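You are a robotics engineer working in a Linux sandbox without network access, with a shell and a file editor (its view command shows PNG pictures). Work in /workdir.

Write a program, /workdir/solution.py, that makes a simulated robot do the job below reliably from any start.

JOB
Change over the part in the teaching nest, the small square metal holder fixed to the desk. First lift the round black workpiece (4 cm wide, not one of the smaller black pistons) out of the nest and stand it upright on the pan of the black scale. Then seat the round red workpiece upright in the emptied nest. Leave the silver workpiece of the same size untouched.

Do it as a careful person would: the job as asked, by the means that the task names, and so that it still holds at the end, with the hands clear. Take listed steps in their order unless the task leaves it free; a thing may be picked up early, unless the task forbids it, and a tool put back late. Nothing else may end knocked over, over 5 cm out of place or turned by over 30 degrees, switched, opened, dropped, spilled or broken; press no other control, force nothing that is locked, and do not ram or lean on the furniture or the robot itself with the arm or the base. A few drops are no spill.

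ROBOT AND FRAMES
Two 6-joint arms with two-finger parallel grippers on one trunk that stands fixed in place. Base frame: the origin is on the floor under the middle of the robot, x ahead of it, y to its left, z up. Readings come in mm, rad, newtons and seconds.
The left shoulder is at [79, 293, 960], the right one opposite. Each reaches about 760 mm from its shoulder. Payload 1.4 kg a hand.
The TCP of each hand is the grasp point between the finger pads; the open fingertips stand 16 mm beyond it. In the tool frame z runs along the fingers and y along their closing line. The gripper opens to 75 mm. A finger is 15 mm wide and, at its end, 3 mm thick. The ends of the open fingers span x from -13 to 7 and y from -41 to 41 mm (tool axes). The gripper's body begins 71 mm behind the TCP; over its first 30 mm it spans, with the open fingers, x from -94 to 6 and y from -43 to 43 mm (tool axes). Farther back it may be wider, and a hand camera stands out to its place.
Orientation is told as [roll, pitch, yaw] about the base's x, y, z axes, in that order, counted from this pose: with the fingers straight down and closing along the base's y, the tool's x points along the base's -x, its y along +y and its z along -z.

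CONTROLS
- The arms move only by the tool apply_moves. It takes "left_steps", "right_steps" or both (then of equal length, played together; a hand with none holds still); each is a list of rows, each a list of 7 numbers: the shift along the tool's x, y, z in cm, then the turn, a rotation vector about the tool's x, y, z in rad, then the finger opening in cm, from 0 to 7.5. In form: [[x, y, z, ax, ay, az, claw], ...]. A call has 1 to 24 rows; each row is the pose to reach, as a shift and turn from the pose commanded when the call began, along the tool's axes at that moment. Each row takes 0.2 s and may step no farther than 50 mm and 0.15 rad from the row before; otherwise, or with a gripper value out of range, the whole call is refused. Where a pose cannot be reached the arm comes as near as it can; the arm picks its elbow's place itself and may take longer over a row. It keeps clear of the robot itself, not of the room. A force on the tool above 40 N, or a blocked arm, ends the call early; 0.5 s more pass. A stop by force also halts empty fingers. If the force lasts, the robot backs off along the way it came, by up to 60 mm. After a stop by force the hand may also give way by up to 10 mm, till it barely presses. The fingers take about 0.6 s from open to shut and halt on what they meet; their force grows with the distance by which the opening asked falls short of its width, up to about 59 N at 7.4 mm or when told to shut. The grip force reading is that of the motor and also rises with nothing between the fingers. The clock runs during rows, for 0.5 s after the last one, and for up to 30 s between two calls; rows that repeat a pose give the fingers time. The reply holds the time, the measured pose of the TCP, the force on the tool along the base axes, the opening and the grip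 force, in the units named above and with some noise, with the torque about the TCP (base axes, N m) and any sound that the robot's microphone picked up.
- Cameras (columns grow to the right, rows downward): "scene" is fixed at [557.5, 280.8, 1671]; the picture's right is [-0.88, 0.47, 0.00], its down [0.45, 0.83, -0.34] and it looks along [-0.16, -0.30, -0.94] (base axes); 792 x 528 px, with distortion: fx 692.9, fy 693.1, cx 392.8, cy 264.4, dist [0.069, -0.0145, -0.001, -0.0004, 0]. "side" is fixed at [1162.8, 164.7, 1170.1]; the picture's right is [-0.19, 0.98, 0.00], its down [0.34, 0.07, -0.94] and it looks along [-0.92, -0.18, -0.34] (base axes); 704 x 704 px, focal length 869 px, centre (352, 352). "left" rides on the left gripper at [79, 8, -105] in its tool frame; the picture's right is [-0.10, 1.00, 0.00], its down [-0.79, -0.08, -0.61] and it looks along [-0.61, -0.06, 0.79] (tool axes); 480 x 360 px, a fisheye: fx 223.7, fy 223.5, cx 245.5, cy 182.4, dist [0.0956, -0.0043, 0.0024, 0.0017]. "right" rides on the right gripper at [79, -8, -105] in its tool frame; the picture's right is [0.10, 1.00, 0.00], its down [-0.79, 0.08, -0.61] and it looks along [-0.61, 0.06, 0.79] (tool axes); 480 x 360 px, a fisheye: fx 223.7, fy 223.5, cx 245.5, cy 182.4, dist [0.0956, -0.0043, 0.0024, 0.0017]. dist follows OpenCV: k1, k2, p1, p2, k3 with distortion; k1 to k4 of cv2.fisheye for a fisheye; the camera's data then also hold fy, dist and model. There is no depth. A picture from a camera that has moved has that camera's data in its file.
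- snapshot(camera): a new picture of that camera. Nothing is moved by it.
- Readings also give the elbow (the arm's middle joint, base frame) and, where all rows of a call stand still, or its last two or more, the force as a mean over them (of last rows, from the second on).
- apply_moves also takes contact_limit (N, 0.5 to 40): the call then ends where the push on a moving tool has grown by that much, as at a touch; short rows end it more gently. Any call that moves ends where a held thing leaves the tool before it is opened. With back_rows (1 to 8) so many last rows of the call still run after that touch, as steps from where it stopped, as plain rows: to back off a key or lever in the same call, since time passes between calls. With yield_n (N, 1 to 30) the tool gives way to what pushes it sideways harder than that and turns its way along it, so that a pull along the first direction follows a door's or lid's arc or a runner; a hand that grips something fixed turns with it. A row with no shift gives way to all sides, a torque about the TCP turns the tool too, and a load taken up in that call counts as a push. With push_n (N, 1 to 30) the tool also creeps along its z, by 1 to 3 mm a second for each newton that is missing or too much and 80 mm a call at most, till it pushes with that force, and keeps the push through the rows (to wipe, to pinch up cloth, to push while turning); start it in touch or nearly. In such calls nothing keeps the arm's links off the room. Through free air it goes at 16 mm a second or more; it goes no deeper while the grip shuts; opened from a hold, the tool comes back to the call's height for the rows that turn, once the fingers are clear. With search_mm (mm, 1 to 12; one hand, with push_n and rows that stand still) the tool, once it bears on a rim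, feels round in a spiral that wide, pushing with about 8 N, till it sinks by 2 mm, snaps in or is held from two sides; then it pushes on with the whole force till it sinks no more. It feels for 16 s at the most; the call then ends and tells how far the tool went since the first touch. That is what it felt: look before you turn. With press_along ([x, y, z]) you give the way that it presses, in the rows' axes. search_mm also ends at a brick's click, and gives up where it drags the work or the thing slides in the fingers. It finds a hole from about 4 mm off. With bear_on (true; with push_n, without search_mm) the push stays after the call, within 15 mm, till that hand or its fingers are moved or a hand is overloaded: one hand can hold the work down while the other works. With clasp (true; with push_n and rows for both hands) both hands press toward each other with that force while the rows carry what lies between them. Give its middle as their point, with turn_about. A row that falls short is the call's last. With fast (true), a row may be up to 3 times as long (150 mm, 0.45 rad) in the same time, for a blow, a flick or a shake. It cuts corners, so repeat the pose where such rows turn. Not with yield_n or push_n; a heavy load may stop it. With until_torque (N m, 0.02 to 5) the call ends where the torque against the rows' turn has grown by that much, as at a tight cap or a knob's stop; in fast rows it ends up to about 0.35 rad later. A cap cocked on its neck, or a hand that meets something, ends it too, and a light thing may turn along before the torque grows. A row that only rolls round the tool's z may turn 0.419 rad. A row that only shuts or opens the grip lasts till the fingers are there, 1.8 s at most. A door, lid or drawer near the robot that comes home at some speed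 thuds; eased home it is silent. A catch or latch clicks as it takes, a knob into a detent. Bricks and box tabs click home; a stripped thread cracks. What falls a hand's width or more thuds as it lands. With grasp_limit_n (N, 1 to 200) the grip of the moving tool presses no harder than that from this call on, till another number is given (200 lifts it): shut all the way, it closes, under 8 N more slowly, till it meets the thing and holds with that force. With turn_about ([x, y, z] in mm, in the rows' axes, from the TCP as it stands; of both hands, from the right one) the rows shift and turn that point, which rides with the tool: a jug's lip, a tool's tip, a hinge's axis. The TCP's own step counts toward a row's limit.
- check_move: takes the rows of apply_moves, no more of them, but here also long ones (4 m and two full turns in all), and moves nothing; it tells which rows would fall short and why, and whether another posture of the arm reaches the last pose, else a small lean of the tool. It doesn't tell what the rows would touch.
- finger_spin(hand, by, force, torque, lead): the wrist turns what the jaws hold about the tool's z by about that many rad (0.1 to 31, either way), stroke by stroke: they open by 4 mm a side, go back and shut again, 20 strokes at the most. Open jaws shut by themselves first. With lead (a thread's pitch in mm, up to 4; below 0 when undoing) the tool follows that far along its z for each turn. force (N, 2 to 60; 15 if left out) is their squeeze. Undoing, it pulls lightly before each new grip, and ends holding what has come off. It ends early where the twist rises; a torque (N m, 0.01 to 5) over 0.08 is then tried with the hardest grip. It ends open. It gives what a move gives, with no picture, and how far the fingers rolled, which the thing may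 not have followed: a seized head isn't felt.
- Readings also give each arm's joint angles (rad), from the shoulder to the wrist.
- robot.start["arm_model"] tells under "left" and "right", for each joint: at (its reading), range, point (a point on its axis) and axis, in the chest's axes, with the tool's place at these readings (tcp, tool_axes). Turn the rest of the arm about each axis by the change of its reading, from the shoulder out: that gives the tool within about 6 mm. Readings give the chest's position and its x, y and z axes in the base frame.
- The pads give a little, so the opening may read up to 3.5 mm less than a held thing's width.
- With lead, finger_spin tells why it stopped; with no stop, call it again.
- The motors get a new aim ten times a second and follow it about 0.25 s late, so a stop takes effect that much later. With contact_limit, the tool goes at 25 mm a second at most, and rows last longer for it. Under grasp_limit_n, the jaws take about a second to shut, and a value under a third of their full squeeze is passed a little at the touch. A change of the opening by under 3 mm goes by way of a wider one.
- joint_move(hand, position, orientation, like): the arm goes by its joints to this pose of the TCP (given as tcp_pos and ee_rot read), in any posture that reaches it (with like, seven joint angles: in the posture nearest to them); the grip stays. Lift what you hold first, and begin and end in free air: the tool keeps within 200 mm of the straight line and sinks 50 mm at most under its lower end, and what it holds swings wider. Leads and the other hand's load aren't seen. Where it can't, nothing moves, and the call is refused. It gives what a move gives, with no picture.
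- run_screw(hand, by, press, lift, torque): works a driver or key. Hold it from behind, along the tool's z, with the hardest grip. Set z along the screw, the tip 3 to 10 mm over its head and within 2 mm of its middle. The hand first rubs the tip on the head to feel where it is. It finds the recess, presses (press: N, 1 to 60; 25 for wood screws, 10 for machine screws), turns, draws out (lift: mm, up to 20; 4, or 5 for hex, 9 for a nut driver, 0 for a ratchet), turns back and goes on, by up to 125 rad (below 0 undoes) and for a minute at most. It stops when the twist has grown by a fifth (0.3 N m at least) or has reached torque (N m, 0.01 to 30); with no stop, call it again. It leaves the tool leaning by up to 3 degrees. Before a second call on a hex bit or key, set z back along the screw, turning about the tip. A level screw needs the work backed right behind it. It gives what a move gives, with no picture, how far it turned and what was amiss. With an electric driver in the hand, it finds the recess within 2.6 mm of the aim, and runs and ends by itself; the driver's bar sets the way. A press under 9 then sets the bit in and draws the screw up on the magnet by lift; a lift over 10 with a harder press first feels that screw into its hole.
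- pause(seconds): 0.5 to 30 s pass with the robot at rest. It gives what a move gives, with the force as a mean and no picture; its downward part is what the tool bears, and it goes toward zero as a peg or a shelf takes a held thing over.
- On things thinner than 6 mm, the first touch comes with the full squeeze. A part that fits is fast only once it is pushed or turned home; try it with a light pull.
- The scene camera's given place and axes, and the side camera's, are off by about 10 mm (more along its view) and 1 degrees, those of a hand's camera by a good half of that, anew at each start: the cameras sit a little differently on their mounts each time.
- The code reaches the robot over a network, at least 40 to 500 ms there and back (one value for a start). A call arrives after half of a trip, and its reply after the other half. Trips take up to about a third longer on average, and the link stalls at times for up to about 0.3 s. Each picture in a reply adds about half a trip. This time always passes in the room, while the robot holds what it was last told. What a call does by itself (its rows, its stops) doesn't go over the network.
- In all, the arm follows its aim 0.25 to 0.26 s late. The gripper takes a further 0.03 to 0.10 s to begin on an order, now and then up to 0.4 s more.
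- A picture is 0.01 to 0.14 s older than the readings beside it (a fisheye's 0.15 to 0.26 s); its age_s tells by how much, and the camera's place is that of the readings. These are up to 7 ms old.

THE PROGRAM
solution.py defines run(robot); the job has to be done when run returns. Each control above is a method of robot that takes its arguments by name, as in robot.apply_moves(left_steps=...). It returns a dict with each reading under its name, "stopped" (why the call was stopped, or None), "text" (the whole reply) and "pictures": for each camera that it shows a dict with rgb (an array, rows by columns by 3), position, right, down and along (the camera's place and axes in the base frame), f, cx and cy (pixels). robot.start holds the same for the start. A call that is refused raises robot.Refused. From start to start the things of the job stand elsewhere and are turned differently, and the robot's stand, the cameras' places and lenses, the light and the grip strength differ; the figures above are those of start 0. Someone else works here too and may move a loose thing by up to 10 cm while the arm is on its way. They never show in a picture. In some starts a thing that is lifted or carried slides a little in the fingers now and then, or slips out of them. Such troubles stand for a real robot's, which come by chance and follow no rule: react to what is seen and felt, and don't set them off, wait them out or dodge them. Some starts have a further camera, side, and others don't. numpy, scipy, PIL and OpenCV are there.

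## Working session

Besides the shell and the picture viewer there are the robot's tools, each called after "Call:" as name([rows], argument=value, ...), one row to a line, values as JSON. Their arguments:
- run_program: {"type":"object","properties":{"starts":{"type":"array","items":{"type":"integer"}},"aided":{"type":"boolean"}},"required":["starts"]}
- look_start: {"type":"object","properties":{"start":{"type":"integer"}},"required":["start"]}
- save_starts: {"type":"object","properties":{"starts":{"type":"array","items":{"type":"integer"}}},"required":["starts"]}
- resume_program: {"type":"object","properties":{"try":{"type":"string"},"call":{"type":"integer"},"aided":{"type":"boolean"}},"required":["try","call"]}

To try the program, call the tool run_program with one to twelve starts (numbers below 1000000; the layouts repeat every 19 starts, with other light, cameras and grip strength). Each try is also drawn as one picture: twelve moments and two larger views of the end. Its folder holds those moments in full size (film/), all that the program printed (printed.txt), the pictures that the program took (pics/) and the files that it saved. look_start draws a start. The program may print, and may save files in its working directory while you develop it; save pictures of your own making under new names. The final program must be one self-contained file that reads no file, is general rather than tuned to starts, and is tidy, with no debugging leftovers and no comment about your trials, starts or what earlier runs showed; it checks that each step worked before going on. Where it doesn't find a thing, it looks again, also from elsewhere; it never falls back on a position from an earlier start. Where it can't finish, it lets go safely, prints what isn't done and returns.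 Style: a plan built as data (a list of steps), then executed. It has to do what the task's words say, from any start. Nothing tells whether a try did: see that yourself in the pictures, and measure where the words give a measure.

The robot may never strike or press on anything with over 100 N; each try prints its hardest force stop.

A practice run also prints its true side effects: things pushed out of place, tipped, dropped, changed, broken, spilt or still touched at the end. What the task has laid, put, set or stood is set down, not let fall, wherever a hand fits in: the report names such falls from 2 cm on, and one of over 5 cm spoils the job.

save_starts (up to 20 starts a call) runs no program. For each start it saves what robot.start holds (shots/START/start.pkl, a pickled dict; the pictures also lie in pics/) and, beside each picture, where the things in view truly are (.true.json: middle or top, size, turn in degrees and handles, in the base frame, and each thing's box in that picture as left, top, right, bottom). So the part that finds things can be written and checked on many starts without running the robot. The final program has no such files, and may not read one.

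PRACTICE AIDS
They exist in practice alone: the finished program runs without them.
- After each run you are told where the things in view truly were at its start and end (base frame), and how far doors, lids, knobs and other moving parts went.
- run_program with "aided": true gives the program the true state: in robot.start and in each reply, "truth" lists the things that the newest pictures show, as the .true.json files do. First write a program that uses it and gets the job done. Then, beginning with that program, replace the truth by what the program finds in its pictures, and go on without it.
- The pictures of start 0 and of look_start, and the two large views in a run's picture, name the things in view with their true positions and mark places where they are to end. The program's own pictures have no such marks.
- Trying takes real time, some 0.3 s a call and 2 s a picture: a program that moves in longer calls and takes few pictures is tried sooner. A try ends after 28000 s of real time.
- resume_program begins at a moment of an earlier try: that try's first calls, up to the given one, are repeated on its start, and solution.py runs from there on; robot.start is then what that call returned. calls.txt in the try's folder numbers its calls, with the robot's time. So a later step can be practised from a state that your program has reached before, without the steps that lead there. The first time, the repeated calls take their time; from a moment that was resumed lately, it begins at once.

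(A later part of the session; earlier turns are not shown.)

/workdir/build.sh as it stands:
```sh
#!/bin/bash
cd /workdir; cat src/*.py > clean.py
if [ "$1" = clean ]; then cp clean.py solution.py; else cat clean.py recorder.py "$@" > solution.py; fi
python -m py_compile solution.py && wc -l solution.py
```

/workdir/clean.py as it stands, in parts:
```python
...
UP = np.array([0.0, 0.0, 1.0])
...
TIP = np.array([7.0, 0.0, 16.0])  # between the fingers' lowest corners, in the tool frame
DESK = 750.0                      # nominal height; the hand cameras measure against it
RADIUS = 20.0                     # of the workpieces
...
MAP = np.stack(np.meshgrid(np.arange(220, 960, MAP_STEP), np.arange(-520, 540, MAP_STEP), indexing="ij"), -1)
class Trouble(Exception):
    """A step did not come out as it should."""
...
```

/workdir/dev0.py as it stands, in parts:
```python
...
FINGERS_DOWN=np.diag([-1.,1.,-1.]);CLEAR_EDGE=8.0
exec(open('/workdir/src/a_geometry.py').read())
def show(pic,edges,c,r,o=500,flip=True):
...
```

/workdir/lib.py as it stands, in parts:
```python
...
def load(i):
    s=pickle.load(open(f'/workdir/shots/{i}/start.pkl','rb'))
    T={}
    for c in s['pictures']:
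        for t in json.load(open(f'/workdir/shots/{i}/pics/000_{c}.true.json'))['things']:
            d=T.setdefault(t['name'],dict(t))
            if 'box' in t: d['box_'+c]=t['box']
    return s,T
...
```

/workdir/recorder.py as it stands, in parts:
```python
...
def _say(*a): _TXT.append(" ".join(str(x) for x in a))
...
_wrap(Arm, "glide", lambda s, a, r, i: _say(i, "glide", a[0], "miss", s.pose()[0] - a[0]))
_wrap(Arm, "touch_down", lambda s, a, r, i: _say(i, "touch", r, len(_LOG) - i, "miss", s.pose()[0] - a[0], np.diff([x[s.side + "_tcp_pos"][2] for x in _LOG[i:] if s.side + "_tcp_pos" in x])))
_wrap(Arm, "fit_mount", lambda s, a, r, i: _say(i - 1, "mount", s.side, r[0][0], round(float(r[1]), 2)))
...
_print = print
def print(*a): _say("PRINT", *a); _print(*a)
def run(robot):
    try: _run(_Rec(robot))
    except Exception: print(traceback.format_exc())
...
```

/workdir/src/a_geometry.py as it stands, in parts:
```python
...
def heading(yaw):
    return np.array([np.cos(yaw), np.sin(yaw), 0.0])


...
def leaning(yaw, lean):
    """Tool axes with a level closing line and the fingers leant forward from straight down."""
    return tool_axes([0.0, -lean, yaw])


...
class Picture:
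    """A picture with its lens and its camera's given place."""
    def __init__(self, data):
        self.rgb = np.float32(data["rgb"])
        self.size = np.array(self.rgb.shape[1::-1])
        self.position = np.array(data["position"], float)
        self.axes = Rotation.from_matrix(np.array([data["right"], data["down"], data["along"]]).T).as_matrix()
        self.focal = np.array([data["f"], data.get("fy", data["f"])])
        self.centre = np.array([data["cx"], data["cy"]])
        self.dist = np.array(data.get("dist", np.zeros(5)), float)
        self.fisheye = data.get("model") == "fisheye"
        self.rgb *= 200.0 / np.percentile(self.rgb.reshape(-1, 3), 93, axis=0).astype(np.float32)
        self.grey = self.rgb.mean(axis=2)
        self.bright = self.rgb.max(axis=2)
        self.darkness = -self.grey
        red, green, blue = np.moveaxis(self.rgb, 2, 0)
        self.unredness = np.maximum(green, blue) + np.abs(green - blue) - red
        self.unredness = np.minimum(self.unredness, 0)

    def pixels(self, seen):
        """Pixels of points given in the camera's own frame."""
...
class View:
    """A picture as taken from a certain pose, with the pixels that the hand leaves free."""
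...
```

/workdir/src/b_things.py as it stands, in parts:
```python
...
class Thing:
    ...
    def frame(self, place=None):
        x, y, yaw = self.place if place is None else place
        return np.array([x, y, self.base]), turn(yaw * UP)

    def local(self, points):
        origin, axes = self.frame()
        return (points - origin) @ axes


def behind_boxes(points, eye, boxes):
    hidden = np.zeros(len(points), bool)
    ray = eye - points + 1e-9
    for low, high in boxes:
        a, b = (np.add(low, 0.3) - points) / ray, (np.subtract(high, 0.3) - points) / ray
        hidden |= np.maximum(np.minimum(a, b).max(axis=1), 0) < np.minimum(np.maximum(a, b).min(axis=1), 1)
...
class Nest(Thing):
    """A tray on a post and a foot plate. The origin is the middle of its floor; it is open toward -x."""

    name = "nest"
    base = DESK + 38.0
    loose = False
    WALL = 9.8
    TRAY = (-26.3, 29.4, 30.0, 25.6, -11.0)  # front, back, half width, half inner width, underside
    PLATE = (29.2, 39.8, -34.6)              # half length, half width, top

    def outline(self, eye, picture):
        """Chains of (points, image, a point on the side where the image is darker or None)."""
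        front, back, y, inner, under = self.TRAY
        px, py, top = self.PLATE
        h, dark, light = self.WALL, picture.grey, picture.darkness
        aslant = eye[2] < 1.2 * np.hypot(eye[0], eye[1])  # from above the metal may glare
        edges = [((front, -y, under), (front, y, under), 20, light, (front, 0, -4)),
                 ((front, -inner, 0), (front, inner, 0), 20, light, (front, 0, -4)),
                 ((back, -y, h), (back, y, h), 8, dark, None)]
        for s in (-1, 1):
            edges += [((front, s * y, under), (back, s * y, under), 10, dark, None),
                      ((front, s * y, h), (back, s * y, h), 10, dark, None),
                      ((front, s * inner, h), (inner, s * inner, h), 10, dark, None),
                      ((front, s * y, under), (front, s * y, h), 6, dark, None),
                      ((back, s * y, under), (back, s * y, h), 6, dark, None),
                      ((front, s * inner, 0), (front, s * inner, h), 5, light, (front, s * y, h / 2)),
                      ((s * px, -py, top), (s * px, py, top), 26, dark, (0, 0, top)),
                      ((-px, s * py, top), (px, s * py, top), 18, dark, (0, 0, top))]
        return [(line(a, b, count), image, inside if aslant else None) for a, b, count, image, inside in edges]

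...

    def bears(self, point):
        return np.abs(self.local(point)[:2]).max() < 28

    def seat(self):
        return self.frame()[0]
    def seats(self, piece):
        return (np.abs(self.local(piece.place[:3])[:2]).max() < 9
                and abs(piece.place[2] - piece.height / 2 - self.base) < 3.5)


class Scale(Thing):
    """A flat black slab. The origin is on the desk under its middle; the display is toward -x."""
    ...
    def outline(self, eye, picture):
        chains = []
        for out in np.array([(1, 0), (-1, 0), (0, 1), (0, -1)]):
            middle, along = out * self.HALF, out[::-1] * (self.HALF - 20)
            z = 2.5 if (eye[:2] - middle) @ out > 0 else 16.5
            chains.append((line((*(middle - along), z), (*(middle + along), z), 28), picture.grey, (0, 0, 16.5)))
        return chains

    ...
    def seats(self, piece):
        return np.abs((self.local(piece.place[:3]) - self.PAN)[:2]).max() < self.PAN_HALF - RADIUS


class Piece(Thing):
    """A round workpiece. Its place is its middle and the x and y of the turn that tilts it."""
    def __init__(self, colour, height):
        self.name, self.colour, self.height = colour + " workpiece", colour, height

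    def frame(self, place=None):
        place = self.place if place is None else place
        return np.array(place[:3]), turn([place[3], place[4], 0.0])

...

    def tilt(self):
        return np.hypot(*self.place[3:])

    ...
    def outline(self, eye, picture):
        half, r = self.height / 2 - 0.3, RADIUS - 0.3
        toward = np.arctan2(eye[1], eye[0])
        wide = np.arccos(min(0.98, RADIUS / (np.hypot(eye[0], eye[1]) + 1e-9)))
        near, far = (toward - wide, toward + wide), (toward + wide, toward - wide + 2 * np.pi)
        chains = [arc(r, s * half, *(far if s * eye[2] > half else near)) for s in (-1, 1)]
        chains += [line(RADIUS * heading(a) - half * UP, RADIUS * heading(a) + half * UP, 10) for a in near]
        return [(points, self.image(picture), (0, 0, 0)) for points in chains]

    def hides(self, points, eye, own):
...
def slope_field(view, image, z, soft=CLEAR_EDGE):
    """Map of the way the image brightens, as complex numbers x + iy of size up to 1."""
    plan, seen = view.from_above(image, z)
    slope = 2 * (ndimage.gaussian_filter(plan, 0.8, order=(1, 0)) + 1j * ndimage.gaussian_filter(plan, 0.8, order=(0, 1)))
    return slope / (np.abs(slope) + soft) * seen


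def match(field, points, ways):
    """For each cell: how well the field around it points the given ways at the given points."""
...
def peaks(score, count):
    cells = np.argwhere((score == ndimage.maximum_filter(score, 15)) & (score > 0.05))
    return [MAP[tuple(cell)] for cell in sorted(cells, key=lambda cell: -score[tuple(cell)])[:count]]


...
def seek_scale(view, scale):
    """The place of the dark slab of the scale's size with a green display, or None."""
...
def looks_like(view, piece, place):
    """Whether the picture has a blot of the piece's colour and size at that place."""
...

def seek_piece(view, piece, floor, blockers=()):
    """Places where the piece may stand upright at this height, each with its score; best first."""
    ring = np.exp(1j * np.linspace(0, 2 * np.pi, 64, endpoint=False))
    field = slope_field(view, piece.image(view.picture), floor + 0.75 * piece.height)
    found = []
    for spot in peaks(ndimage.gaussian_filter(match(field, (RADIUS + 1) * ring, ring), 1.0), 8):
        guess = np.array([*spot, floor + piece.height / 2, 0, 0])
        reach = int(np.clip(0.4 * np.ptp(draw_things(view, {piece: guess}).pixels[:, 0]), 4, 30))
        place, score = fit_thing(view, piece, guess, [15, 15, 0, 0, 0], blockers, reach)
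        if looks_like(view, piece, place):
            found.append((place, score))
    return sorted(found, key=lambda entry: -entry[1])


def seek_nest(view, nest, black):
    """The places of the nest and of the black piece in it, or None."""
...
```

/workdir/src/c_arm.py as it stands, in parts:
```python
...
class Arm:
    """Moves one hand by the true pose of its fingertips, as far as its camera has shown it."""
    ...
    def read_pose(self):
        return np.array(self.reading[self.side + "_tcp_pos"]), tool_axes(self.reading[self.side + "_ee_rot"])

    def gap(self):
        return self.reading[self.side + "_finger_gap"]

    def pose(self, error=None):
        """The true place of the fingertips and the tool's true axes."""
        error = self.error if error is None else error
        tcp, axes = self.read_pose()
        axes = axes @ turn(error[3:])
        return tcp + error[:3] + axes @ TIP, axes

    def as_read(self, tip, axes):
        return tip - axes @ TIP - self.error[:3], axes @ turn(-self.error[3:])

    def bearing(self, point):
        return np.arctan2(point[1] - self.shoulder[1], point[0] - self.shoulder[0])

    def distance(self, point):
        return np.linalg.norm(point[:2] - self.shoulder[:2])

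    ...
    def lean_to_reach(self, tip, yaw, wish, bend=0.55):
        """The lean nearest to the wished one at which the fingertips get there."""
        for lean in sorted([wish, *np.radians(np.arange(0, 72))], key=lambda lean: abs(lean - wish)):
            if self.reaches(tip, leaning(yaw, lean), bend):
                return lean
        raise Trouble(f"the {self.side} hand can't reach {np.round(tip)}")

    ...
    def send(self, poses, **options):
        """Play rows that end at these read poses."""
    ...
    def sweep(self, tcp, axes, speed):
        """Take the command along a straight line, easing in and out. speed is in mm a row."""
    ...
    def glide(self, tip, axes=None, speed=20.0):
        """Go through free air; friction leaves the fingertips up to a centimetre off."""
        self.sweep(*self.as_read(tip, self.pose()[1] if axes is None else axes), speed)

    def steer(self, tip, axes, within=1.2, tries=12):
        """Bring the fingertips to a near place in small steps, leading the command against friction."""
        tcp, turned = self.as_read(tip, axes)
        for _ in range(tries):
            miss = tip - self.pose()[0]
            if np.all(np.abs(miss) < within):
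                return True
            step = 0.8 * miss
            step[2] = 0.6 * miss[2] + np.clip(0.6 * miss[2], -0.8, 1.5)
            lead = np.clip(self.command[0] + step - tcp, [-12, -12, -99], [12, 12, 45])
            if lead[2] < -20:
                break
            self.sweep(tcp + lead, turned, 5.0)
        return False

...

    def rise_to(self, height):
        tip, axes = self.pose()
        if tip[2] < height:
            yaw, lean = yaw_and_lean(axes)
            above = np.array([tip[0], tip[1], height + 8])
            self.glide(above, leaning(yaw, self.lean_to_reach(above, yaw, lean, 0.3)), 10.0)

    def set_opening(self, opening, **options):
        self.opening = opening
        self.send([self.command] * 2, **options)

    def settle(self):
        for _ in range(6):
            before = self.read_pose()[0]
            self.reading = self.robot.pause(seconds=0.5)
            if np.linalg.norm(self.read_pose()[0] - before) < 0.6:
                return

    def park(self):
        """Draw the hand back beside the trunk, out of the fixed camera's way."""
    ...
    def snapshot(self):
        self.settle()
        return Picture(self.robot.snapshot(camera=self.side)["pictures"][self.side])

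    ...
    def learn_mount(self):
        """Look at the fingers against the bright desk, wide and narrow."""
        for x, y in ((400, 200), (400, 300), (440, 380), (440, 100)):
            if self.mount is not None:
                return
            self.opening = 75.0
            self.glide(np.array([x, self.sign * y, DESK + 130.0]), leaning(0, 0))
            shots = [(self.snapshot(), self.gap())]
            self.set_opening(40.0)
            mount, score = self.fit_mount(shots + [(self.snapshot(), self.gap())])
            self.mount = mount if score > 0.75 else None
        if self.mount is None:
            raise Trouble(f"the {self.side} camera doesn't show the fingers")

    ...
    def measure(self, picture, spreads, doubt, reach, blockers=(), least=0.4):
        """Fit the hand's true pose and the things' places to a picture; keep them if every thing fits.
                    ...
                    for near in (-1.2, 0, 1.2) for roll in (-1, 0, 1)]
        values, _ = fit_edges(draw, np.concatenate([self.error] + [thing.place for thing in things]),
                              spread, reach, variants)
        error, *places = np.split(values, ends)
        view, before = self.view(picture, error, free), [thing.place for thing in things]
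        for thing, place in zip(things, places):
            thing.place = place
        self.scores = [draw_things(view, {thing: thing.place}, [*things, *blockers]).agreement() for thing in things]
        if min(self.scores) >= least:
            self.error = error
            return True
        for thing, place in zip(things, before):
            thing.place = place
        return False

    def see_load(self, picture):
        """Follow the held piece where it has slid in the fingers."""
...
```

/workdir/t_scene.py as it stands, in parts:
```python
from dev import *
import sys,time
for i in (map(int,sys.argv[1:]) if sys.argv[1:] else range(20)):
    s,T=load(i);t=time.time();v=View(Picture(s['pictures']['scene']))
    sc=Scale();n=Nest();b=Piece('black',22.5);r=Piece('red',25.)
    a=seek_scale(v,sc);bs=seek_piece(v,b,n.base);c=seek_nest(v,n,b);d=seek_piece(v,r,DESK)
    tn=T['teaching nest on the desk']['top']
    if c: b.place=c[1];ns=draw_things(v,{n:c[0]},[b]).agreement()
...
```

View /workdir/pics/a.png

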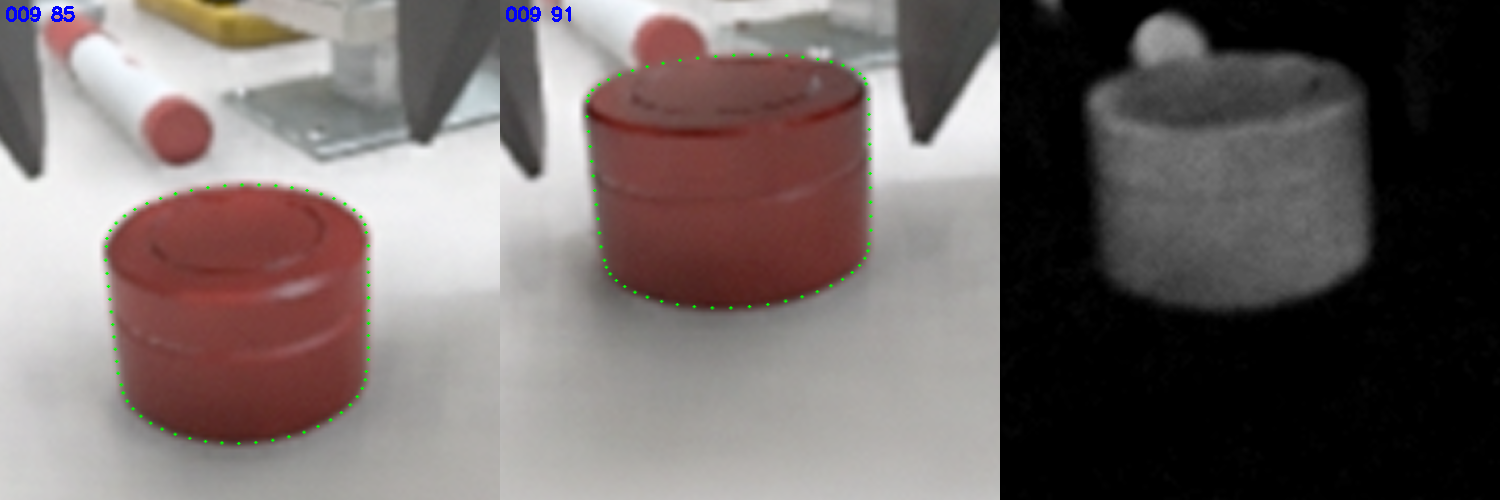

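```bash
cd /workdir && python - <<'E'
s=open('src/a_geometry.py').read()
s=s.replace('''        self.unredness = np.maximum(green, blue) + np.abs(green - blue) - red
        self.unredness = np.minimum(self.unredness, 0)
''','''        self.unredness = np.minimum(np.maximum(green, blue) + np.abs(green - blue) - red, 0)
        self.red_as_dark = 0.6 * green + 1.5 * self.unredness
        self.shades = 120 * np.log(self.grey + 15)  # brings out black on black
''')
open('src/a_geometry.py','w').write(s)

s=open('src/b_things.py').read()
a=s.index('    def tilt(self):');b=s.index('    def outline(self, eye, picture):\n        half, r')
s=s[:a]+'''    def foot(self):
        return self.place[:3] - self.height / 2 * UP

'''+s[b:]
s=s.replace('''        self.name, self.colour, self.height = colour + " workpiece", colour, height
''','''        self.name, self.colour, self.height = colour + " workpiece", colour, height
        self.on_scale = False
''')
s=s.replace('''        return [(points, self.image(picture), (0, 0, 0)) for points in chains]
''','''        if self.colour == "black" and self.on_scale:
            return [(points, picture.shades, None) for points in chains]
        return [(points, picture.red_as_dark if self.colour == "red" else picture.bright, (0, 0, 0)) for points in chains]
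''')
s=s.replace('''    field = slope_field(view, piece.image(view.picture), floor + 0.75 * piece.height)
    found = []
    for spot in peaks(ndimage.gaussian_filter(match(field, (RADIUS + 1) * ring, ring), 1.0), 8):
''','''    picture, z = view.picture, floor + 0.75 * piece.height
    if piece.colour == "black" and piece.on_scale:
        roundness = match(slope_field(view, picture.shades, z) ** 2, RADIUS * ring, ring ** 2)
    else:
        image = picture.unredness if piece.colour == "red" else picture.bright
        roundness = match(slope_field(view, image, z), (RADIUS + 1) * ring, ring)
    found = []
    for spot in peaks(ndimage.gaussian_filter(roundness, 1.0) * area, 8):
''')
s=s.replace("def seek_piece(view, piece, floor, blockers=()):","def seek_piece(view, piece, floor, area=True, blockers=()):")
s=s.replace('''    def bears(self, point):
        return np.abs(self.local(point)[:2]).max() < 28

''','').replace('''    def bears(self, point):
        return np.all(np.abs(self.local(point)[:2]) < self.HALF)

''','')
s=s.replace('''        return (points - origin) @ axes

''','''        return (points - origin) @ axes

    def bears(self, spots):
        """Whether these x, y lie over the thing."""
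        origin, axes = self.frame()
        return np.all(np.abs((spots - origin[:2]) @ axes[:2, :2]) < self.HALF, axis=-1)

''',1)
s=s.replace("    WALL = 9.8\n","    HALF = 27.0\n    WALL = 9.8\n")
s=s.replace('''        return (np.abs(self.local(piece.place[:3])[:2]).max() < 9
                and abs(piece.place[2] - piece.height / 2 - self.base) < 3.5)
''','''        return np.all(np.abs(self.local(piece.foot())) < [7, 7, 3])
''')
open('src/b_things.py','w').write(s)

s=open('src/c_arm.py').read()
a=s.index('    def steer(');b=s.index('    def rise_to(')
s=s[:a]+'''    def steer(self, tip, axes, within=1.2, stride=14.0):
        """Bring the fingertips to a near place in small steps, leading the command against friction.

        Where something bears the hand before it is there, the pressing is taken back and it returns False.
        """
        tcp, turned = self.as_read(tip, axes)
        for _ in range(14):
            miss = tip - self.pose()[0]
            if np.all(np.abs(miss) < within):
                break
            if self.read_pose()[0][2] - self.command[0][2] > 22:
                self.sweep(self.read_pose()[0] - 4 * UP, turned, 10.0)
                return False
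            step = 0.7 * miss
            step[2] = max(0.6 * miss[2] + np.clip(0.6 * miss[2], -0.8, 1.5), -stride)
            self.sweep(tcp + np.clip(self.command[0] + step - tcp, [-12, -12, -45], [12, 12, 45]), turned, 5.0)
        return True

    def touch_down(self, height):
        """Sink straight down till the hand is borne, or the fingertips are at this height."""
        slack = 0.0
        while slack < 16 and self.pose()[0][2] > height + 5 * (slack > 4):
            before = self.pose()[0][2]
            self.send([(self.command[0] - 2.5 * UP, self.command[1])])
            sunk = before - self.pose()[0][2]
            slack = 0.0 if sunk > 1.5 else slack + 2.5 - sunk
        self.send([(self.command[0] + (slack + 3) * UP, self.command[1])])

'''+s[b:]
s=s.replace('''            above = np.array([tip[0], tip[1], height + 8])
''','''            above = np.array([tip[0], tip[1], height + 12]) + 3 * heading(yaw)  # a rising hand trails
''')
s=s.replace("((400, 200), (400, 300), (440, 380), (440, 100))","((400, 300), (400, 200), (440, 380), (440, 100))")
s=s.replace('''        if min(self.scores) >= least:
''','''        if (min(self.scores) >= least and abs(error[2]) < 30
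                and all(looks_like(view, thing, thing.place) for thing in things if isinstance(thing, Piece))):
''')
open('src/c_arm.py','w').write(s)
E
cat > src/d_job.py <<'E'


# ---------------------------------------------------------------- the job

# Stops on the way to a thing: mm short of it, mm above it, doubt of the hand's pose (mm, rad), search in pixels.
TOWARD_PIECE = [(80, 90, (18, 0.05), 45), (30, 48, (8, 0.03), 18), (4, 22, (5, 0.02), 10)]
TOWARD_SEAT = [(60, 42, (14, 0.04), 36), (18, 30, (6, 0.02), 12)]
CLOSE_UP = ((3, 0.012), 7)
GRIP_HEIGHT = 12.5            # of the fingertips above a piece's underside: just over the nest's side walls
GRIP_OPENING = 54.0           # keeps the fingers off the nest's higher back wall
EASY_LEAN = np.radians(40.0)  # leaves the camera well above the things on the desk
TRAVEL = DESK + 105.0


class Job:
    """What is known of the things, and the steps that the plan is made of."""

    def __init__(self, robot):
        self.robot = robot
        self.arms = [Arm(robot, "left"), Arm(robot, "right")]
        self.arm = self.arms[0]
        self.nest, self.scale = Nest(), Scale()
        self.black, self.red = Piece("black", 22.5), Piece("red", 25.0)

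    def use(self, arm):
        if arm is not self.arm:
            self.arm.park()
        self.arm = arm
        arm.learn_mount()

    # -- finding

    def views(self):
        """Views of the desk to search: from the fixed camera, then from the hands."""
        for arm in self.arms:
            arm.park()
        for _ in range(2):
            yield View(Picture(self.robot.snapshot(camera="scene")["pictures"]["scene"]))

    def survey(self):
        nest = scale = None
        for view in self.views():
            nest = nest or seek_nest(view, self.nest, self.black)
            scale = seek_scale(view, self.scale) if scale is None else scale
            if nest and scale is not None:
                self.nest.place, self.black.place, self.scale.place = np.r_[nest[1][:2], nest[0][2]], nest[1], scale
                return
        raise Trouble("no picture shows the " + ("scale" if nest else "nest with the black workpiece"))

    def locate(self, piece):
        """Search the nest, the scale and the desk for the piece."""
        for view in self.views():
            moved = seek_scale(view, self.scale)
            self.scale.place = self.scale.place if moved is None else moved
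            in_nest, on_scale = self.nest.bears(MAP), self.scale.bears(MAP)
            found = []
            for floor, area in ((self.nest.base, in_nest), (self.scale.seat()[2], on_scale), (DESK, ~in_nest & ~on_scale)):
                piece.on_scale = area is on_scale
                found += [(*entry, piece.on_scale) for entry in seek_piece(view, piece, floor, area)]
            print(piece.name, [(np.round(entry[0][:3]), round(float(entry[1]), 2)) for entry in found if entry[1] > 0.3])
            place, score, piece.on_scale = max(found, key=lambda entry: entry[1], default=(None, 0, False))
            if score > 0.45:
                piece.place = place
                return
        raise Trouble(f"no picture shows the {piece.name}")

    def find(self, piece):
        if piece.place is None and self.arm.load is not piece:
            self.locate(piece)

    def look(self, spreads, doubt, reach):
        """Take the hand's true pose from a picture of these things."""
        arm = self.arm
        blockers = [thing for thing in (self.nest, self.black, self.red) if thing.place is not None]
        for wider in (1, 2):
            picture = arm.snapshot()
            if arm.load:
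                self.check_grip()
                arm.see_load(picture)
            if arm.measure(picture, spreads, (wider * doubt[0], doubt[1]), min(wider * reach, 60), blockers):
                return
        raise Trouble(f"the {next(iter(spreads)).name} isn't where it was")

    # -- handling

    def holds(self):
        return abs(self.arm.gap() - 2 * RADIUS + 1) < 4

    def check_grip(self):
        if not self.holds():
            raise Trouble(f"the fingers don't hold the {self.arm.load.name}")

    def pick(self, piece, goal):
        if self.arm.load is piece:
            return
        self.use(min(self.arms, key=lambda arm: max(arm.distance(piece.place), arm.distance(goal.seat()))))
        arm, grip = self.arm, piece.foot() + GRIP_HEIGHT * UP
        yaw, spreads = arm.bearing(grip), {piece: [0] * 5}
        if self.nest.bears(grip[:2]):
            yaw = np.clip(yaw, self.nest.place[2] - 0.47, self.nest.place[2] + 0.47)
            spreads[self.nest] = [4, 4, 0]
        arm.rise_to(TRAVEL)
        arm.opening = GRIP_OPENING
        for short, above, doubt, reach in TOWARD_PIECE:
            stop = grip - short * heading(yaw) + above * UP
            arm.glide(stop, leaning(yaw, arm.lean_to_reach(stop, yaw, arm.lean_to_reach(grip, yaw, EASY_LEAN))))
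            self.look(spreads, doubt if self.nest in spreads else (doubt[0], 0.012), reach)
            grip[:2] = piece.place[:2]
        axes = leaning(yaw, arm.lean_to_reach(grip, yaw, EASY_LEAN))
        for allowed in (2.0, 3.0, 4.0):
            arm.steer(grip, axes)
            self.look(spreads, *CLOSE_UP)
            grip[:2] = piece.place[:2]
            if np.abs(arm.pose()[0] - grip).max() < allowed:
                break
        else:
            raise Trouble(f"the fingers don't get down beside the {piece.name}")
        tip, axes = arm.pose()
        piece.put((TIP + (piece.place[:3] - tip) @ axes) * [1, 0, 1], -axes[2] * [1, 0, 1])
        arm.load, arm.hold, piece.place, piece.on_scale = piece, piece.place, None, False
        arm.set_opening(45.0)
        arm.set_opening(24.0)
        self.check_grip()
        arm.rise_to(self.nest.base + GRIP_HEIGHT + 32)
        arm.see_load(arm.snapshot())
        self.check_grip()

    def landing(self, goal, short=0.0, above=0.0):
        """The hand's pose with its load over the goal's seat, as upright as the reach allows.

        short is toward the goal's front, where the nest is open.
        """
        arm, seat = self.arm, goal.seat()
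        middle, turned = arm.load.frame(arm.hold)
        down, yaw = turned[:, 2], arm.bearing(seat)
        upright = np.clip(np.arctan2(down[0], down[2]), np.radians(25), np.radians(46))
        axes = leaning(yaw, arm.lean_to_reach(seat + (GRIP_HEIGHT + 10) * UP, yaw, upright))
        rim = RADIUS * np.linalg.norm((axes @ down)[:2])
        underside = seat - short * goal.frame()[1][:, 0] + (above + rim) * UP
        return underside - axes @ (middle + arm.load.height / 2 * down - TIP), axes

    def put(self, piece, goal):
        arm, spreads = self.arm, {goal: [0, 0, 0.05 * goal.loose]}
        for short, above, doubt, reach in TOWARD_SEAT:
            tip, axes = self.landing(goal, 0, above + (self.nest.base - goal.seat()[2]) * (short > 30))
            arm.glide(tip - short * heading(arm.bearing(tip)), axes, 12.0)
            self.look(spreads, doubt, reach)
        for allowed in (2.5, 3.5, 4.5):
            arm.steer(*self.landing(goal, 5, 19), [2.0, 1.5, 2.5])
            self.look(spreads, *CLOSE_UP)
            if not arm.steer(*self.landing(goal, 5, 6), [2.5, 2.0, 2.0], 5.0):
                continue
            self.look(spreads, *CLOSE_UP)
            arm.steer(*self.landing(goal, 1, 3.5), [1.2, 1.2, 2.0], 3.0)
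            arm.touch_down(self.landing(goal, 0, -1.5 - 2 * goal.loose)[0][2])
            self.look(spreads, *CLOSE_UP)
            miss = arm.pose()[0] - self.landing(goal)[0]
            print("down", miss)
            if np.abs(miss[:2]).max() < allowed + 1 + 10 * goal.loose and miss[2] < allowed + 1:
                break
        else:
            raise Trouble(f"the {piece.name} doesn't go down on the {goal.name}")
        piece.put(goal.seat() + [*miss[:2], piece.height / 2], UP)
        arm.load, piece.on_scale = None, goal is self.scale
        arm.set_opening(45.0)
        arm.set_opening(GRIP_OPENING)
        arm.rise_to(goal.seat()[2] + piece.height + 15)

    def check(self, piece, goal):
        self.look({piece: [3, 3, 2, 0, 0], goal: [0, 0, 0]}, (5, 0.02), 10)
        print("left", goal.local(piece.foot()))
        if not goal.seats(piece):
            raise Trouble(f"the {piece.name} doesn't stand right on the {goal.name}")

    def withdraw(self):
        self.locate(self.black)
        self.locate(self.red)

    def recover(self):
        """Get clear after trouble: keep a piece that is still held, forget where a lost one was."""
        arm = self.arm
        arm.settle()
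        if not (arm.load and self.holds()):
            arm.load = None
            arm.set_opening(GRIP_OPENING)
        arm.rise_to(self.nest.base + 50)


def make_plan(job):
    """The steps: what each is called, what it does, with what, and where to go on after trouble in it."""
    black, red, nest, scale = job.black, job.red, job.nest, job.scale
    return [("find the nest and the scale", job.survey, (), 0),
            ("find the black workpiece", job.find, (black,), 1),
            ("lift the black workpiece out of the nest", job.pick, (black, scale), 1),
            ("stand the black workpiece on the scale", job.put, (black, scale), 1),
            ("check the black workpiece on the scale", job.check, (black, scale), 1),
            ("find the red workpiece", job.find, (red,), 5),
            ("pick up the red workpiece", job.pick, (red, nest), 5),
            ("seat the red workpiece in the nest", job.put, (red, nest), 5),
            ("check the red workpiece in the nest", job.check, (red, nest), 5),
            ("draw the hands back", job.withdraw, (), 9)]


def run(robot):
    job = Job(robot)
    plan, index, setbacks = make_plan(job), 0, 0
    while index < len(plan) and setbacks < 5:
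        title, action, arguments, retry = plan[index]
        try:
            action(*arguments)
            index += 1
        except (Trouble, robot.Refused) as trouble:
            print(f"Trouble in '{title}': {trouble}")
            job.recover()
            if arguments:
                arguments[0].place = None
            index, setbacks = retry, setbacks + 1
    print("Not done: " + "; ".join(step[0] for step in plan[index:]) if plan[index:] else "Done.")
E
python - <<'E'
s=open('/workdir/recorder.py').read()
s=s.replace('"miss", s.pose()[0] - a[0], np.diff','"miss", round(s.pose()[0][2] - a[0], 1), np.diff')
s=s.replace('def print(*a): _say("PRINT", *a); _print(*a)','def print(*a):\n    _say("PRINT", len(_LOG) - 1, *a)\n    if str(a[0])[:3] in ("Tro", "Don", "Not", "Tra"): _print(*a)')
open('/workdir/recorder.py','w').write(s)
E
./build.sh; python t_scene.py 0 5 9
```

```text
1036 solution.py
0 scale [ 4.63 -1.21 -0.  ] nest (array([ 2.51,  4.63, -0.  ]), array([3.9, 4.3]), 0.8) [0.68 0.45] red [2. 8.] [0.82] 2.1
5 scale [-4.02 23.99 -0.  ] nest (array([-4.11, 19.23, -0.01]), array([-2.7, 19. ]), 0.65) [0.79 0.55] red [-2. 19.] [0.95] 2.0
9 scale [ 8.62  9.94 -0.  ] nest (array([ 9.12,  9.61, -0.01]), array([8.9, 8.2]), 0.84) [0.98 0.47] red [ 9. 10.] [0.97 0.35] 2.0
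```

Call:
run_program(starts=[1,2,8,13], aided=true)

```text
start 1: the program ran to its end; ended at 209 s after 167 calls; force stops 0; side effects: none; picture: runs/010_start1/film.png
truly, at the start (base frame, mm): black workpiece middle [635.0, 85.0, 799.0], turned -90.0 degrees; parts scale pan top [598.0, -55.0, 768.0], turned -90.0 degrees; red workpiece middle [474.0, 132.0, 762.0], turned 170.0 degrees; teaching nest on the desk top [635.0, 85.0, 788.0], turned -90.0 degrees; silver workpiece middle [516.0, 253.0, 762.0], turned 173.0 degrees; parts scale tare button middle [494.0, -110.0, 769.0], slid to -0.0 (shut 0.0, open 2.0); parts scale middle [580.0, -55.0, 759.0], turned -90.0 degrees
truly, at the end (base frame, mm): black workpiece middle [599.0, -51.0, 779.0], turned -100.0 degrees; parts scale pan top [598.0, -55.0, 768.0], turned -90.0 degrees; red workpiece middle [635.0, 84.0, 800.0], turned 172.0 degrees; teaching nest on the desk top [635.0, 85.0, 788.0], turned -90.0 degrees; silver workpiece middle [516.0, 253.0, 762.0], turned 173.0 degrees; parts scale tare button middle [494.0, -110.0, 769.0], slid to -0.0 (shut 0.0, open 2.0)
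truly, parts that move: parts scale tare button slides from 0 (shut) to 2 (open) mm: -0 at the start, -0 to -0 on the way, -0 at the end; feed key slides from 0 (shut) to 2 (open) mm: -0 at the start, -0 to -0 on the way, -0 at the end; test key slides from 0 (shut) to 2 (open) mm: -0 at the start, -0 to -0 on the way, -0 at the end; swing key slides from 0 (shut) to 2 (open) mm: -0 at the start, -0 to -0 on the way, -0 at the end
Trouble in 'stand the black workpiece on the scale': the left hand was stopped: stopped in row 13 (left hand): the held thing left the tool; the commanded pose is now the measured one
Done.

start 2: the program ran to its end; ended at 347 s after 241 calls; force stops 2, the hardest at 40 N; side effects: none; picture: runs/010_start2/film.png
truly, at the start (base frame, mm): black workpiece middle [685.0, 30.0, 799.0], turned 84.0 degrees; parts scale pan top [648.0, -105.0, 768.0], turned -90.0 degrees; red workpiece middle [467.0, 51.0, 762.0], turned -68.0 degrees; teaching nest on the desk top [685.0, 35.0, 788.0], turned -90.0 degrees; silver workpiece middle [428.0, 214.0, 762.0], turned 90.0 degrees; parts scale tare button middle [544.0, -160.0, 769.0], slid to -0.0 (shut 0.0, open 2.0); parts scale middle [630.0, -105.0, 759.0], turned -90.0 degrees
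truly, at the end (base frame, mm): black workpiece middle [653.0, -101.0, 779.0], turned 76.0 degrees; parts scale pan top [648.0, -105.0, 768.0], turned -90.0 degrees; red workpiece middle [685.0, 34.0, 800.0], turned -64.0 degrees; teaching nest on the desk top [685.0, 35.0, 788.0], turned -90.0 degrees; silver workpiece middle [428.0, 214.0, 762.0], turned 90.0 degrees; parts scale tare button middle [544.0, -160.0, 769.0], slid to -0.0 (shut 0.0, open 2.0)
truly, parts that move: parts scale tare button slides from 0 (shut) to 2 (open) mm: -0 at the start, -0 to -0 on the way, -0 at the end; feed key slides from 0 (shut) to 2 (open) mm: -0 at the start, -0 to -0 on the way, -0 at the end; swing key slides from 0 (shut) to 2 (open) mm: -0 at the start, -0 to -0 on the way, -0 at the end
Trouble in 'check the red workpiece in the nest': the red workpiece doesn't stand right on the nest
Trouble in 'draw the hands back': the left hand was stopped: stopped in row 1 (left hand): the arm was blocked (hand on something outside); the commanded pose is now the measured one
Trouble in 'draw the hands back': the left hand was stopped: stopped in row 5 (left hand): the force on the tool passed its limit at 40 N (the readings are from after the stop); the commanded pose is now the measured one
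Trouble in 'draw the hands back': the left hand was stopped: stopped in row 5 (left hand): the force on the tool passed its limit at 40 N (the readings are from after the stop); the commanded pose is now the measured one
Done.

start 8: the program ran to its end; ended at 214 s after 181 calls; force stops 0; side effects: none; picture: runs/010_start8/film.png
truly, at the start (base frame, mm): black workpiece middle [585.0, -15.0, 799.0], turned -90.0 degrees; parts scale pan top [548.0, -155.0, 768.0], turned -90.0 degrees; red workpiece middle [436.0, 129.0, 762.0], turned -91.0 degrees; teaching nest on the desk top [585.0, -15.0, 788.0], turned -90.0 degrees; silver workpiece middle [375.0, 244.0, 762.0], turned -135.0 degrees; parts scale tare button middle [444.0, -210.0, 769.0], slid to -0.0 (shut 0.0, open 2.0); parts scale middle [530.0, -155.0, 759.0], turned -90.0 degrees; marker pen middle [640.0, 50.0, 759.0], turned -2.0 degrees; silver piston middle [697.0, -85.0, 764.0], turned -90.0 degrees
truly, at the end (base frame, mm): black workpiece middle [549.0, -156.0, 779.0], turned -101.0 degrees; parts scale pan top [548.0, -155.0, 768.0], turned -90.0 degrees; red workpiece middle [586.0, -18.0, 800.0], turned -112.0 degrees; teaching nest on the desk top [585.0, -15.0, 788.0], turned -90.0 degrees; silver workpiece middle [375.0, 244.0, 762.0], turned -135.0 degrees; parts scale tare button middle [444.0, -210.0, 769.0], slid to -0.0 (shut 0.0, open 2.0); parts scale middle [530.0, -155.0, 759.0], turned -90.0 degrees
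truly, parts that move: parts scale tare button slides from 0 (shut) to 2 (open) mm: -0 at the start, -0 to -0 on the way, -0 at the end; feed key slides from 0 (shut) to 2 (open) mm: -0 at the start, -0 to -0 on the way, -0 at the end; swing key slides from 0 (shut) to 2 (open) mm: -0 at the start, -0 to -0 on the way, -0 at the end; test key slides from 0 (shut) to 2 (open) mm: -0 at the start, -0 to -0 on the way, -0 at the end; laptop space key slides from 0 (shut) to 1 (open) mm: -0 at the start, -0 to -0 on the way, -0 at the end
Trouble in 'pick up the red workpiece': the red workpiece isn't where it was
Done.

start 13: the program ran to its end; ended at 179 s after 138 calls; force stops 0; side effects: none; picture: runs/010_start13/film.png
truly, at the start (base frame, mm): black workpiece middle [685.0, -15.0, 799.0], turned -90.0 degrees; parts scale pan top [648.0, -155.0, 768.0], turned -90.0 degrees; red workpiece middle [539.0, 2.0, 762.0], turned 76.0 degrees; teaching nest on the desk top [685.0, -15.0, 788.0], turned -90.0 degrees; silver workpiece middle [515.0, 260.0, 762.0], turned 158.0 degrees; parts scale tare button middle [544.0, -210.0, 769.0], slid to -0.0 (shut 0.0, open 2.0); parts scale middle [630.0, -155.0, 759.0], turned -90.0 degrees
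truly, at the end (base frame, mm): black workpiece middle [651.0, -154.0, 779.0], turned -102.0 degrees; parts scale pan top [648.0, -155.0, 768.0], turned -90.0 degrees; red workpiece middle [683.0, -16.0, 800.0], turned 79.0 degrees; teaching nest on the desk top [685.0, -15.0, 788.0], turned -90.0 degrees; silver workpiece middle [515.0, 260.0, 762.0], turned 158.0 degrees; parts scale tare button middle [544.0, -210.0, 769.0], slid to -0.0 (shut 0.0, open 2.0)
truly, parts that move: parts scale tare button slides from 0 (shut) to 2 (open) mm: -0 at the start, -0 to -0 on the way, -0 at the end; feed key slides from 0 (shut) to 2 (open) mm: -0 at the start, -0 to -0 on the way, -0 at the end
Trouble in 'pick up the red workpiece': the red workpiece isn't where it was
Done.
```

```bash
cd /workdir && grep -h PRINT runs/010_start{1,8,13}/log.txt | cut -c1-170; echo; awk '/red w/{f=1} f' runs/010_start2/log.txt | grep -v " load " | cut -c1-140 | tail -n 62
```

```text
PRINT 32 Trouble in 'stand the black workpiece on the scale': the left hand was stopped: stopped in row 13 (left hand): the held thing left the tool; the commanded pose i
PRINT 39 black workpiece [(array([558.,  10., 779.]), 0.61), (array([661.,  17., 779.]), 0.44), (array([ 661., -102.,  779.]), 0.43), (array([486.,  16., 779.]), 0.39), (
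PRINT 96 down [ 2.3  5.6 -1.4]
PRINT 101 left [20.4  4.5 16.4]
PRINT 105 red workpiece [(array([468., 136., 762.]), 0.93)]
PRINT 157 down [ 0.7 -1.4 -0.2]
PRINT 162 left [ 0.5 -1.3 -0.9]
PRINT 166 black workpiece [(array([593., -44., 779.]), 0.8), (array([661.,  17., 779.]), 0.44), (array([ 661., -102.,  779.]), 0.44), (array([486.,  16., 779.]), 0.4), (a
PRINT 167 red workpiece [(array([628.,  89., 800.]), 0.89), (array([629.,  81., 762.]), 0.74)]
PRINT 167 Done.
PRINT 71 down [-1.3 -0.6 -0.6]
PRINT 76 left [17.7  0.1 17.5]
PRINT 80 red workpiece [(array([422., 134., 762.]), 0.88)]
PRINT 88 Trouble in 'pick up the red workpiece': the red workpiece isn't where it was
PRINT 95 red workpiece [(array([481., 201., 762.]), 0.93)]
PRINT 171 down [ 1.1 -3.2  0.2]
PRINT 176 left [ 2.1 -4.4 -1.2]
PRINT 180 black workpiece [(array([ 535., -149.,  779.]), 0.6), (array([ 429., -198.,  779.]), 0.52), (array([428., -82., 779.]), 0.41), (array([603., -81., 779.]), 0.4),
PRINT 181 red workpiece [(array([572., -12., 800.]), 0.84), (array([576., -26., 762.]), 0.84)]
PRINT 181 Done.
PRINT 56 down [ 1.   0.5 -0.4]
PRINT 61 left [20.4  1.5 17.2]
PRINT 65 red workpiece [(array([528.,   8., 762.]), 0.88)]
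PRINT 73 Trouble in 'pick up the red workpiece': the red workpiece isn't where it was
PRINT 80 red workpiece [(array([595., -19., 762.]), 0.89)]
PRINT 127 down [ 1.5  0.2 -0. ]
PRINT 133 left [-2.1 -1.5  0.2]
PRINT 137 black workpiece [(array([ 637., -146.,  779.]), 0.72), (array([ 705., -201.,  779.]), 0.46), (array([706., -83., 779.]), 0.44), (array([531., -81., 779.]), 0.36
PRINT 138 red workpiece [(array([671., -11., 800.]), 0.95), (array([670., -17., 762.]), 0.85)]
PRINT 138 Done.

80 glide [466.3  41.3 784.5] miss [-0.7  2.1  1.4]
82 measure left ['red w'] True [95.] err [ 0.   0.  -5.7] [ 1.3  2.6 -1.1] tip [465.5  43.1 786.1] [-32.4  39.1] [array([467.3,  39.4])]
83 steer True 6 miss [-0.2  0.2 -0.5] lead [ 0.7 -0.9 -0.5]
90 measure left ['red w'] True [89.] err [ 0.  0. -7.] [ 1.2  3.5 -1. ] tip [467.   39.7 760.8] [-32.5  39.6] [array([466.7,  40.2])]
93 glide [469.9  38.  844.5] miss [ -4.2   2.9 -12. ]
96 glide [610.3  59.2 842.5] miss [-2.7 -3.4  1. ]
99 measure left ['nest'] True [74.] err [-23.5   8.8  -6.8] [ 1.6  3.4 -0.8] tip [584.6  65.2 843.7] [-24.8  40.4] [array([665.6,  35.1])]
100 glide [648.8  42.5 832. ] miss [-0.5 -1.5  3.4]
103 measure left ['nest'] True [70.] err [-21.6   8.9  -8.7] [ 1.7  3.6 -0.7] tip [650.5  42.  833.8] [-24.2  45.9] [array([665.6,  35.1])]
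104 steer True 2 miss [ 0.4  1.4 -0.4] lead [-0.4 -0.1 -2.8]
107 measure left ['nest'] True [67.] err [-21.6  10.   -9.7] [ 1.5  3.8 -0.7] tip [659.9  38.  819.5] [-23.9  45.7] [array([665.6,  35.1])]
108 steer True 4 miss [1.1 0.5 0.3] lead [-0.2 -2.2 -0.8]
113 measure left ['nest'] True [65.] err [-20.7  11.4  -9.9] [ 1.7  3.6 -0.7] tip [662.4  37.  808.1] [-23.9  46.3] [array([665.6,  35.1])]
114 steer True 14 miss [-0.8  0.7 -2.8] lead [ 0.7 -1.   8.5]
128 touch None 3 miss 1.7 [-0.4  0. ]
133 measure left ['nest'] True [66.] err [-22.3  10.  -10.7] [ 1.6  3.7 -0.6] tip [660.7  36.  802.2] [-23.6  45.2] [array([665.6,  35.1])]
PRINT 133 down [-3.4 -0.3 -0.2]
136 glide [664.8  33.9 840. ] miss [ 2.1 -2.   7.9]
139 measure left ['red w', 'nest'] True [88. 68.] err [-28.5  12.5 -10.6] [ 1.5  3.7 -0.6] tip [659.6  36.3 845.2] [-23.4  46.2] [array([657
PRINT 139 left [-8.5  2.  -0.4]
PRINT 139 Trouble in 'check the red workpiece in the nest': the red workpiece doesn't stand right on the nest
142 glide [662.4  35.  892. ] miss [ 0.8 -0.5 -1. ]
PRINT 145 red workpiece [(array([657.,  37., 800.]), 0.91)]
146 glide [584.   69.1 890.5] miss [-2.2  2.6  3.8]
148 measure left ['red w', 'nest'] True [93. 72.] err [-21.1  12.2  -6.5] [ 1.9  3.7 -0.9] tip [589.2  71.3 898.6] [-23.5  44.9] [array([657
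149 glide [629.7  49.  848.5] miss [2.6 0.2 6.3]
151 measure left ['red w', 'nest'] True [90. 71.] err [-20.6  11.2  -7.5] [ 1.5  3.4 -0.8] tip [633.  48. 854.] [-23.4  44.3] [array([657.2,
152 glide [653.5  38.5 822.5] miss [ 1.3 -0.3  6.8]
154 measure left ['red w', 'nest'] True [85. 68.] err [-21.2  11.4  -8.7] [ 1.4  3.7 -0.7] tip [654.3  38.3 828.6] [-23.5  44.3] [array([657
155 steer True 6 miss [ 1.  -0.2  0.3] lead [ -3.    0.1 -10.1]
162 measure left ['red w', 'nest'] True [83. 65.] err [-22.5  11.7  -9.3] [ 1.6  3.8 -0.7] tip [656.7  36.8 800. ] [-23.8  43.5] [array([657
165 glide [661.7  34.3 844.5] miss [ 2.4  1.3 11.7]
169 glide [609.1  59.6 842.4] miss [ -6.2   2.6 -16.9]
173 measure left ['nest'] True [73.] err [-20.8  11.4 -11.8] [ 2.6  3.  -0.4] tip [604.6  61.6 820. ] [-24.5  44. ] [array([665.5,  34.6])]
174 glide [648.6  42.2 830. ] miss [-1.1  0.7  1.7]
176 measure left ['nest'] True [70.] err [-20.4  10.7  -9.2] [ 1.5  3.5 -0.8] tip [647.9  42.6 834.5] [-22.7  46.4] [array([665.5,  34.6])]
177 steer True 2 miss [-0.8  0.8  1.4] lead [ 0.7 -0.4 -2.9]
180 measure left ['nest'] True [67.] err [-21.7   8.7  -9.4] [ 1.4  3.7 -0.7] tip [657.7  34.2 819.9] [-23.4  45.8] [array([665.5,  34.6])]
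181 steer True 8 miss [-0.6  0.3  0.1] lead [3.4 0.5 0.9]
190 measure left ['nest'] True [68.] err [-22.2   8.4  -9.9] [ 1.7  3.6 -0.6] tip [658.3  35.3 805.3] [-23.8  45.5] [array([665.5,  34.6])]
191 steer True 9 miss [ 0.3  0.8 -0.1] lead [1.7 1.  1. ]
200 touch None 4 miss 2.5 [-0.3  1.   0.3]
205 measure left ['nest'] True [65.] err [-22.6   8.3 -10.9] [ 1.9  3.6 -0.5] tip [665.8  35.1 799.6] [-23.9  46.5] [array([665.5,  34.6])]
PRINT 205 down [ 1.7 -0.9  0.2]
208 glide [666.1  34.3 840. ] miss [  8.2  -5.6 -19. ]
212 measure left ['red w', 'nest'] True [69. 65.] err [-27.4  12.9 -13.7] [ 1.8  3.7 -0.7] tip [663.6  35.9 799. ] [-24.1  45.3] [array([664
PRINT 212 left [-0.6  0.9  0.7]
213 glide [666.3  34.7 892. ] miss [ -10.7    3.8 -116.6]
   STOP 214 stopped in row 1 (left hand): the arm was blocked (hand on something outside); the commanded pose is now the measured one
PRINT 214 Trouble in 'draw the hands back': the left hand was stopped: stopped in row 1 (left hand): the arm was blocked (hand on something 
222 glide [668.4  33.8 850. ] miss [ -9.5   4.3 -48.3]
   STOP 223 stopped in row 5 (left hand): the force on the tool passed its limit at 40 N (the readings are from after the stop); the command
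PRINT 223 Trouble in 'draw the hands back': the left hand was stopped: stopped in row 5 (left hand): the force on the tool passed its limit 
230 glide [660.7  38.2 850. ] miss [ 17.9  -8.8 -10.9]
231 glide [681.3  28.2 892. ] miss [-14.1   7.4 -89.5]
   STOP 232 stopped in row 5 (left hand): the force on the tool passed its limit at 40 N (the readings are from after the stop); the command
PRINT 232 Trouble in 'draw the hands back': the left hand was stopped: stopped in row 5 (left hand): the force on the tool passed its limit 
236 glide [659.1  35.9 850. ] miss [-3.9  4.4 -3.1]
237 glide [657.9  39.1 892. ] miss [-22.3  12.2 -65.7]
PRINT 240 black workpiece [(array([ 631., -101.,  779.]), 0.89), (array([ 518., -164.,  779.]), 0.48), (array([695., -40., 779.]), 0.43), (a
PRINT 241 red workpiece [(array([666.,  33., 800.]), 0.93), (array([670.,  33., 762.]), 0.65)]
PRINT 241 Done.
```

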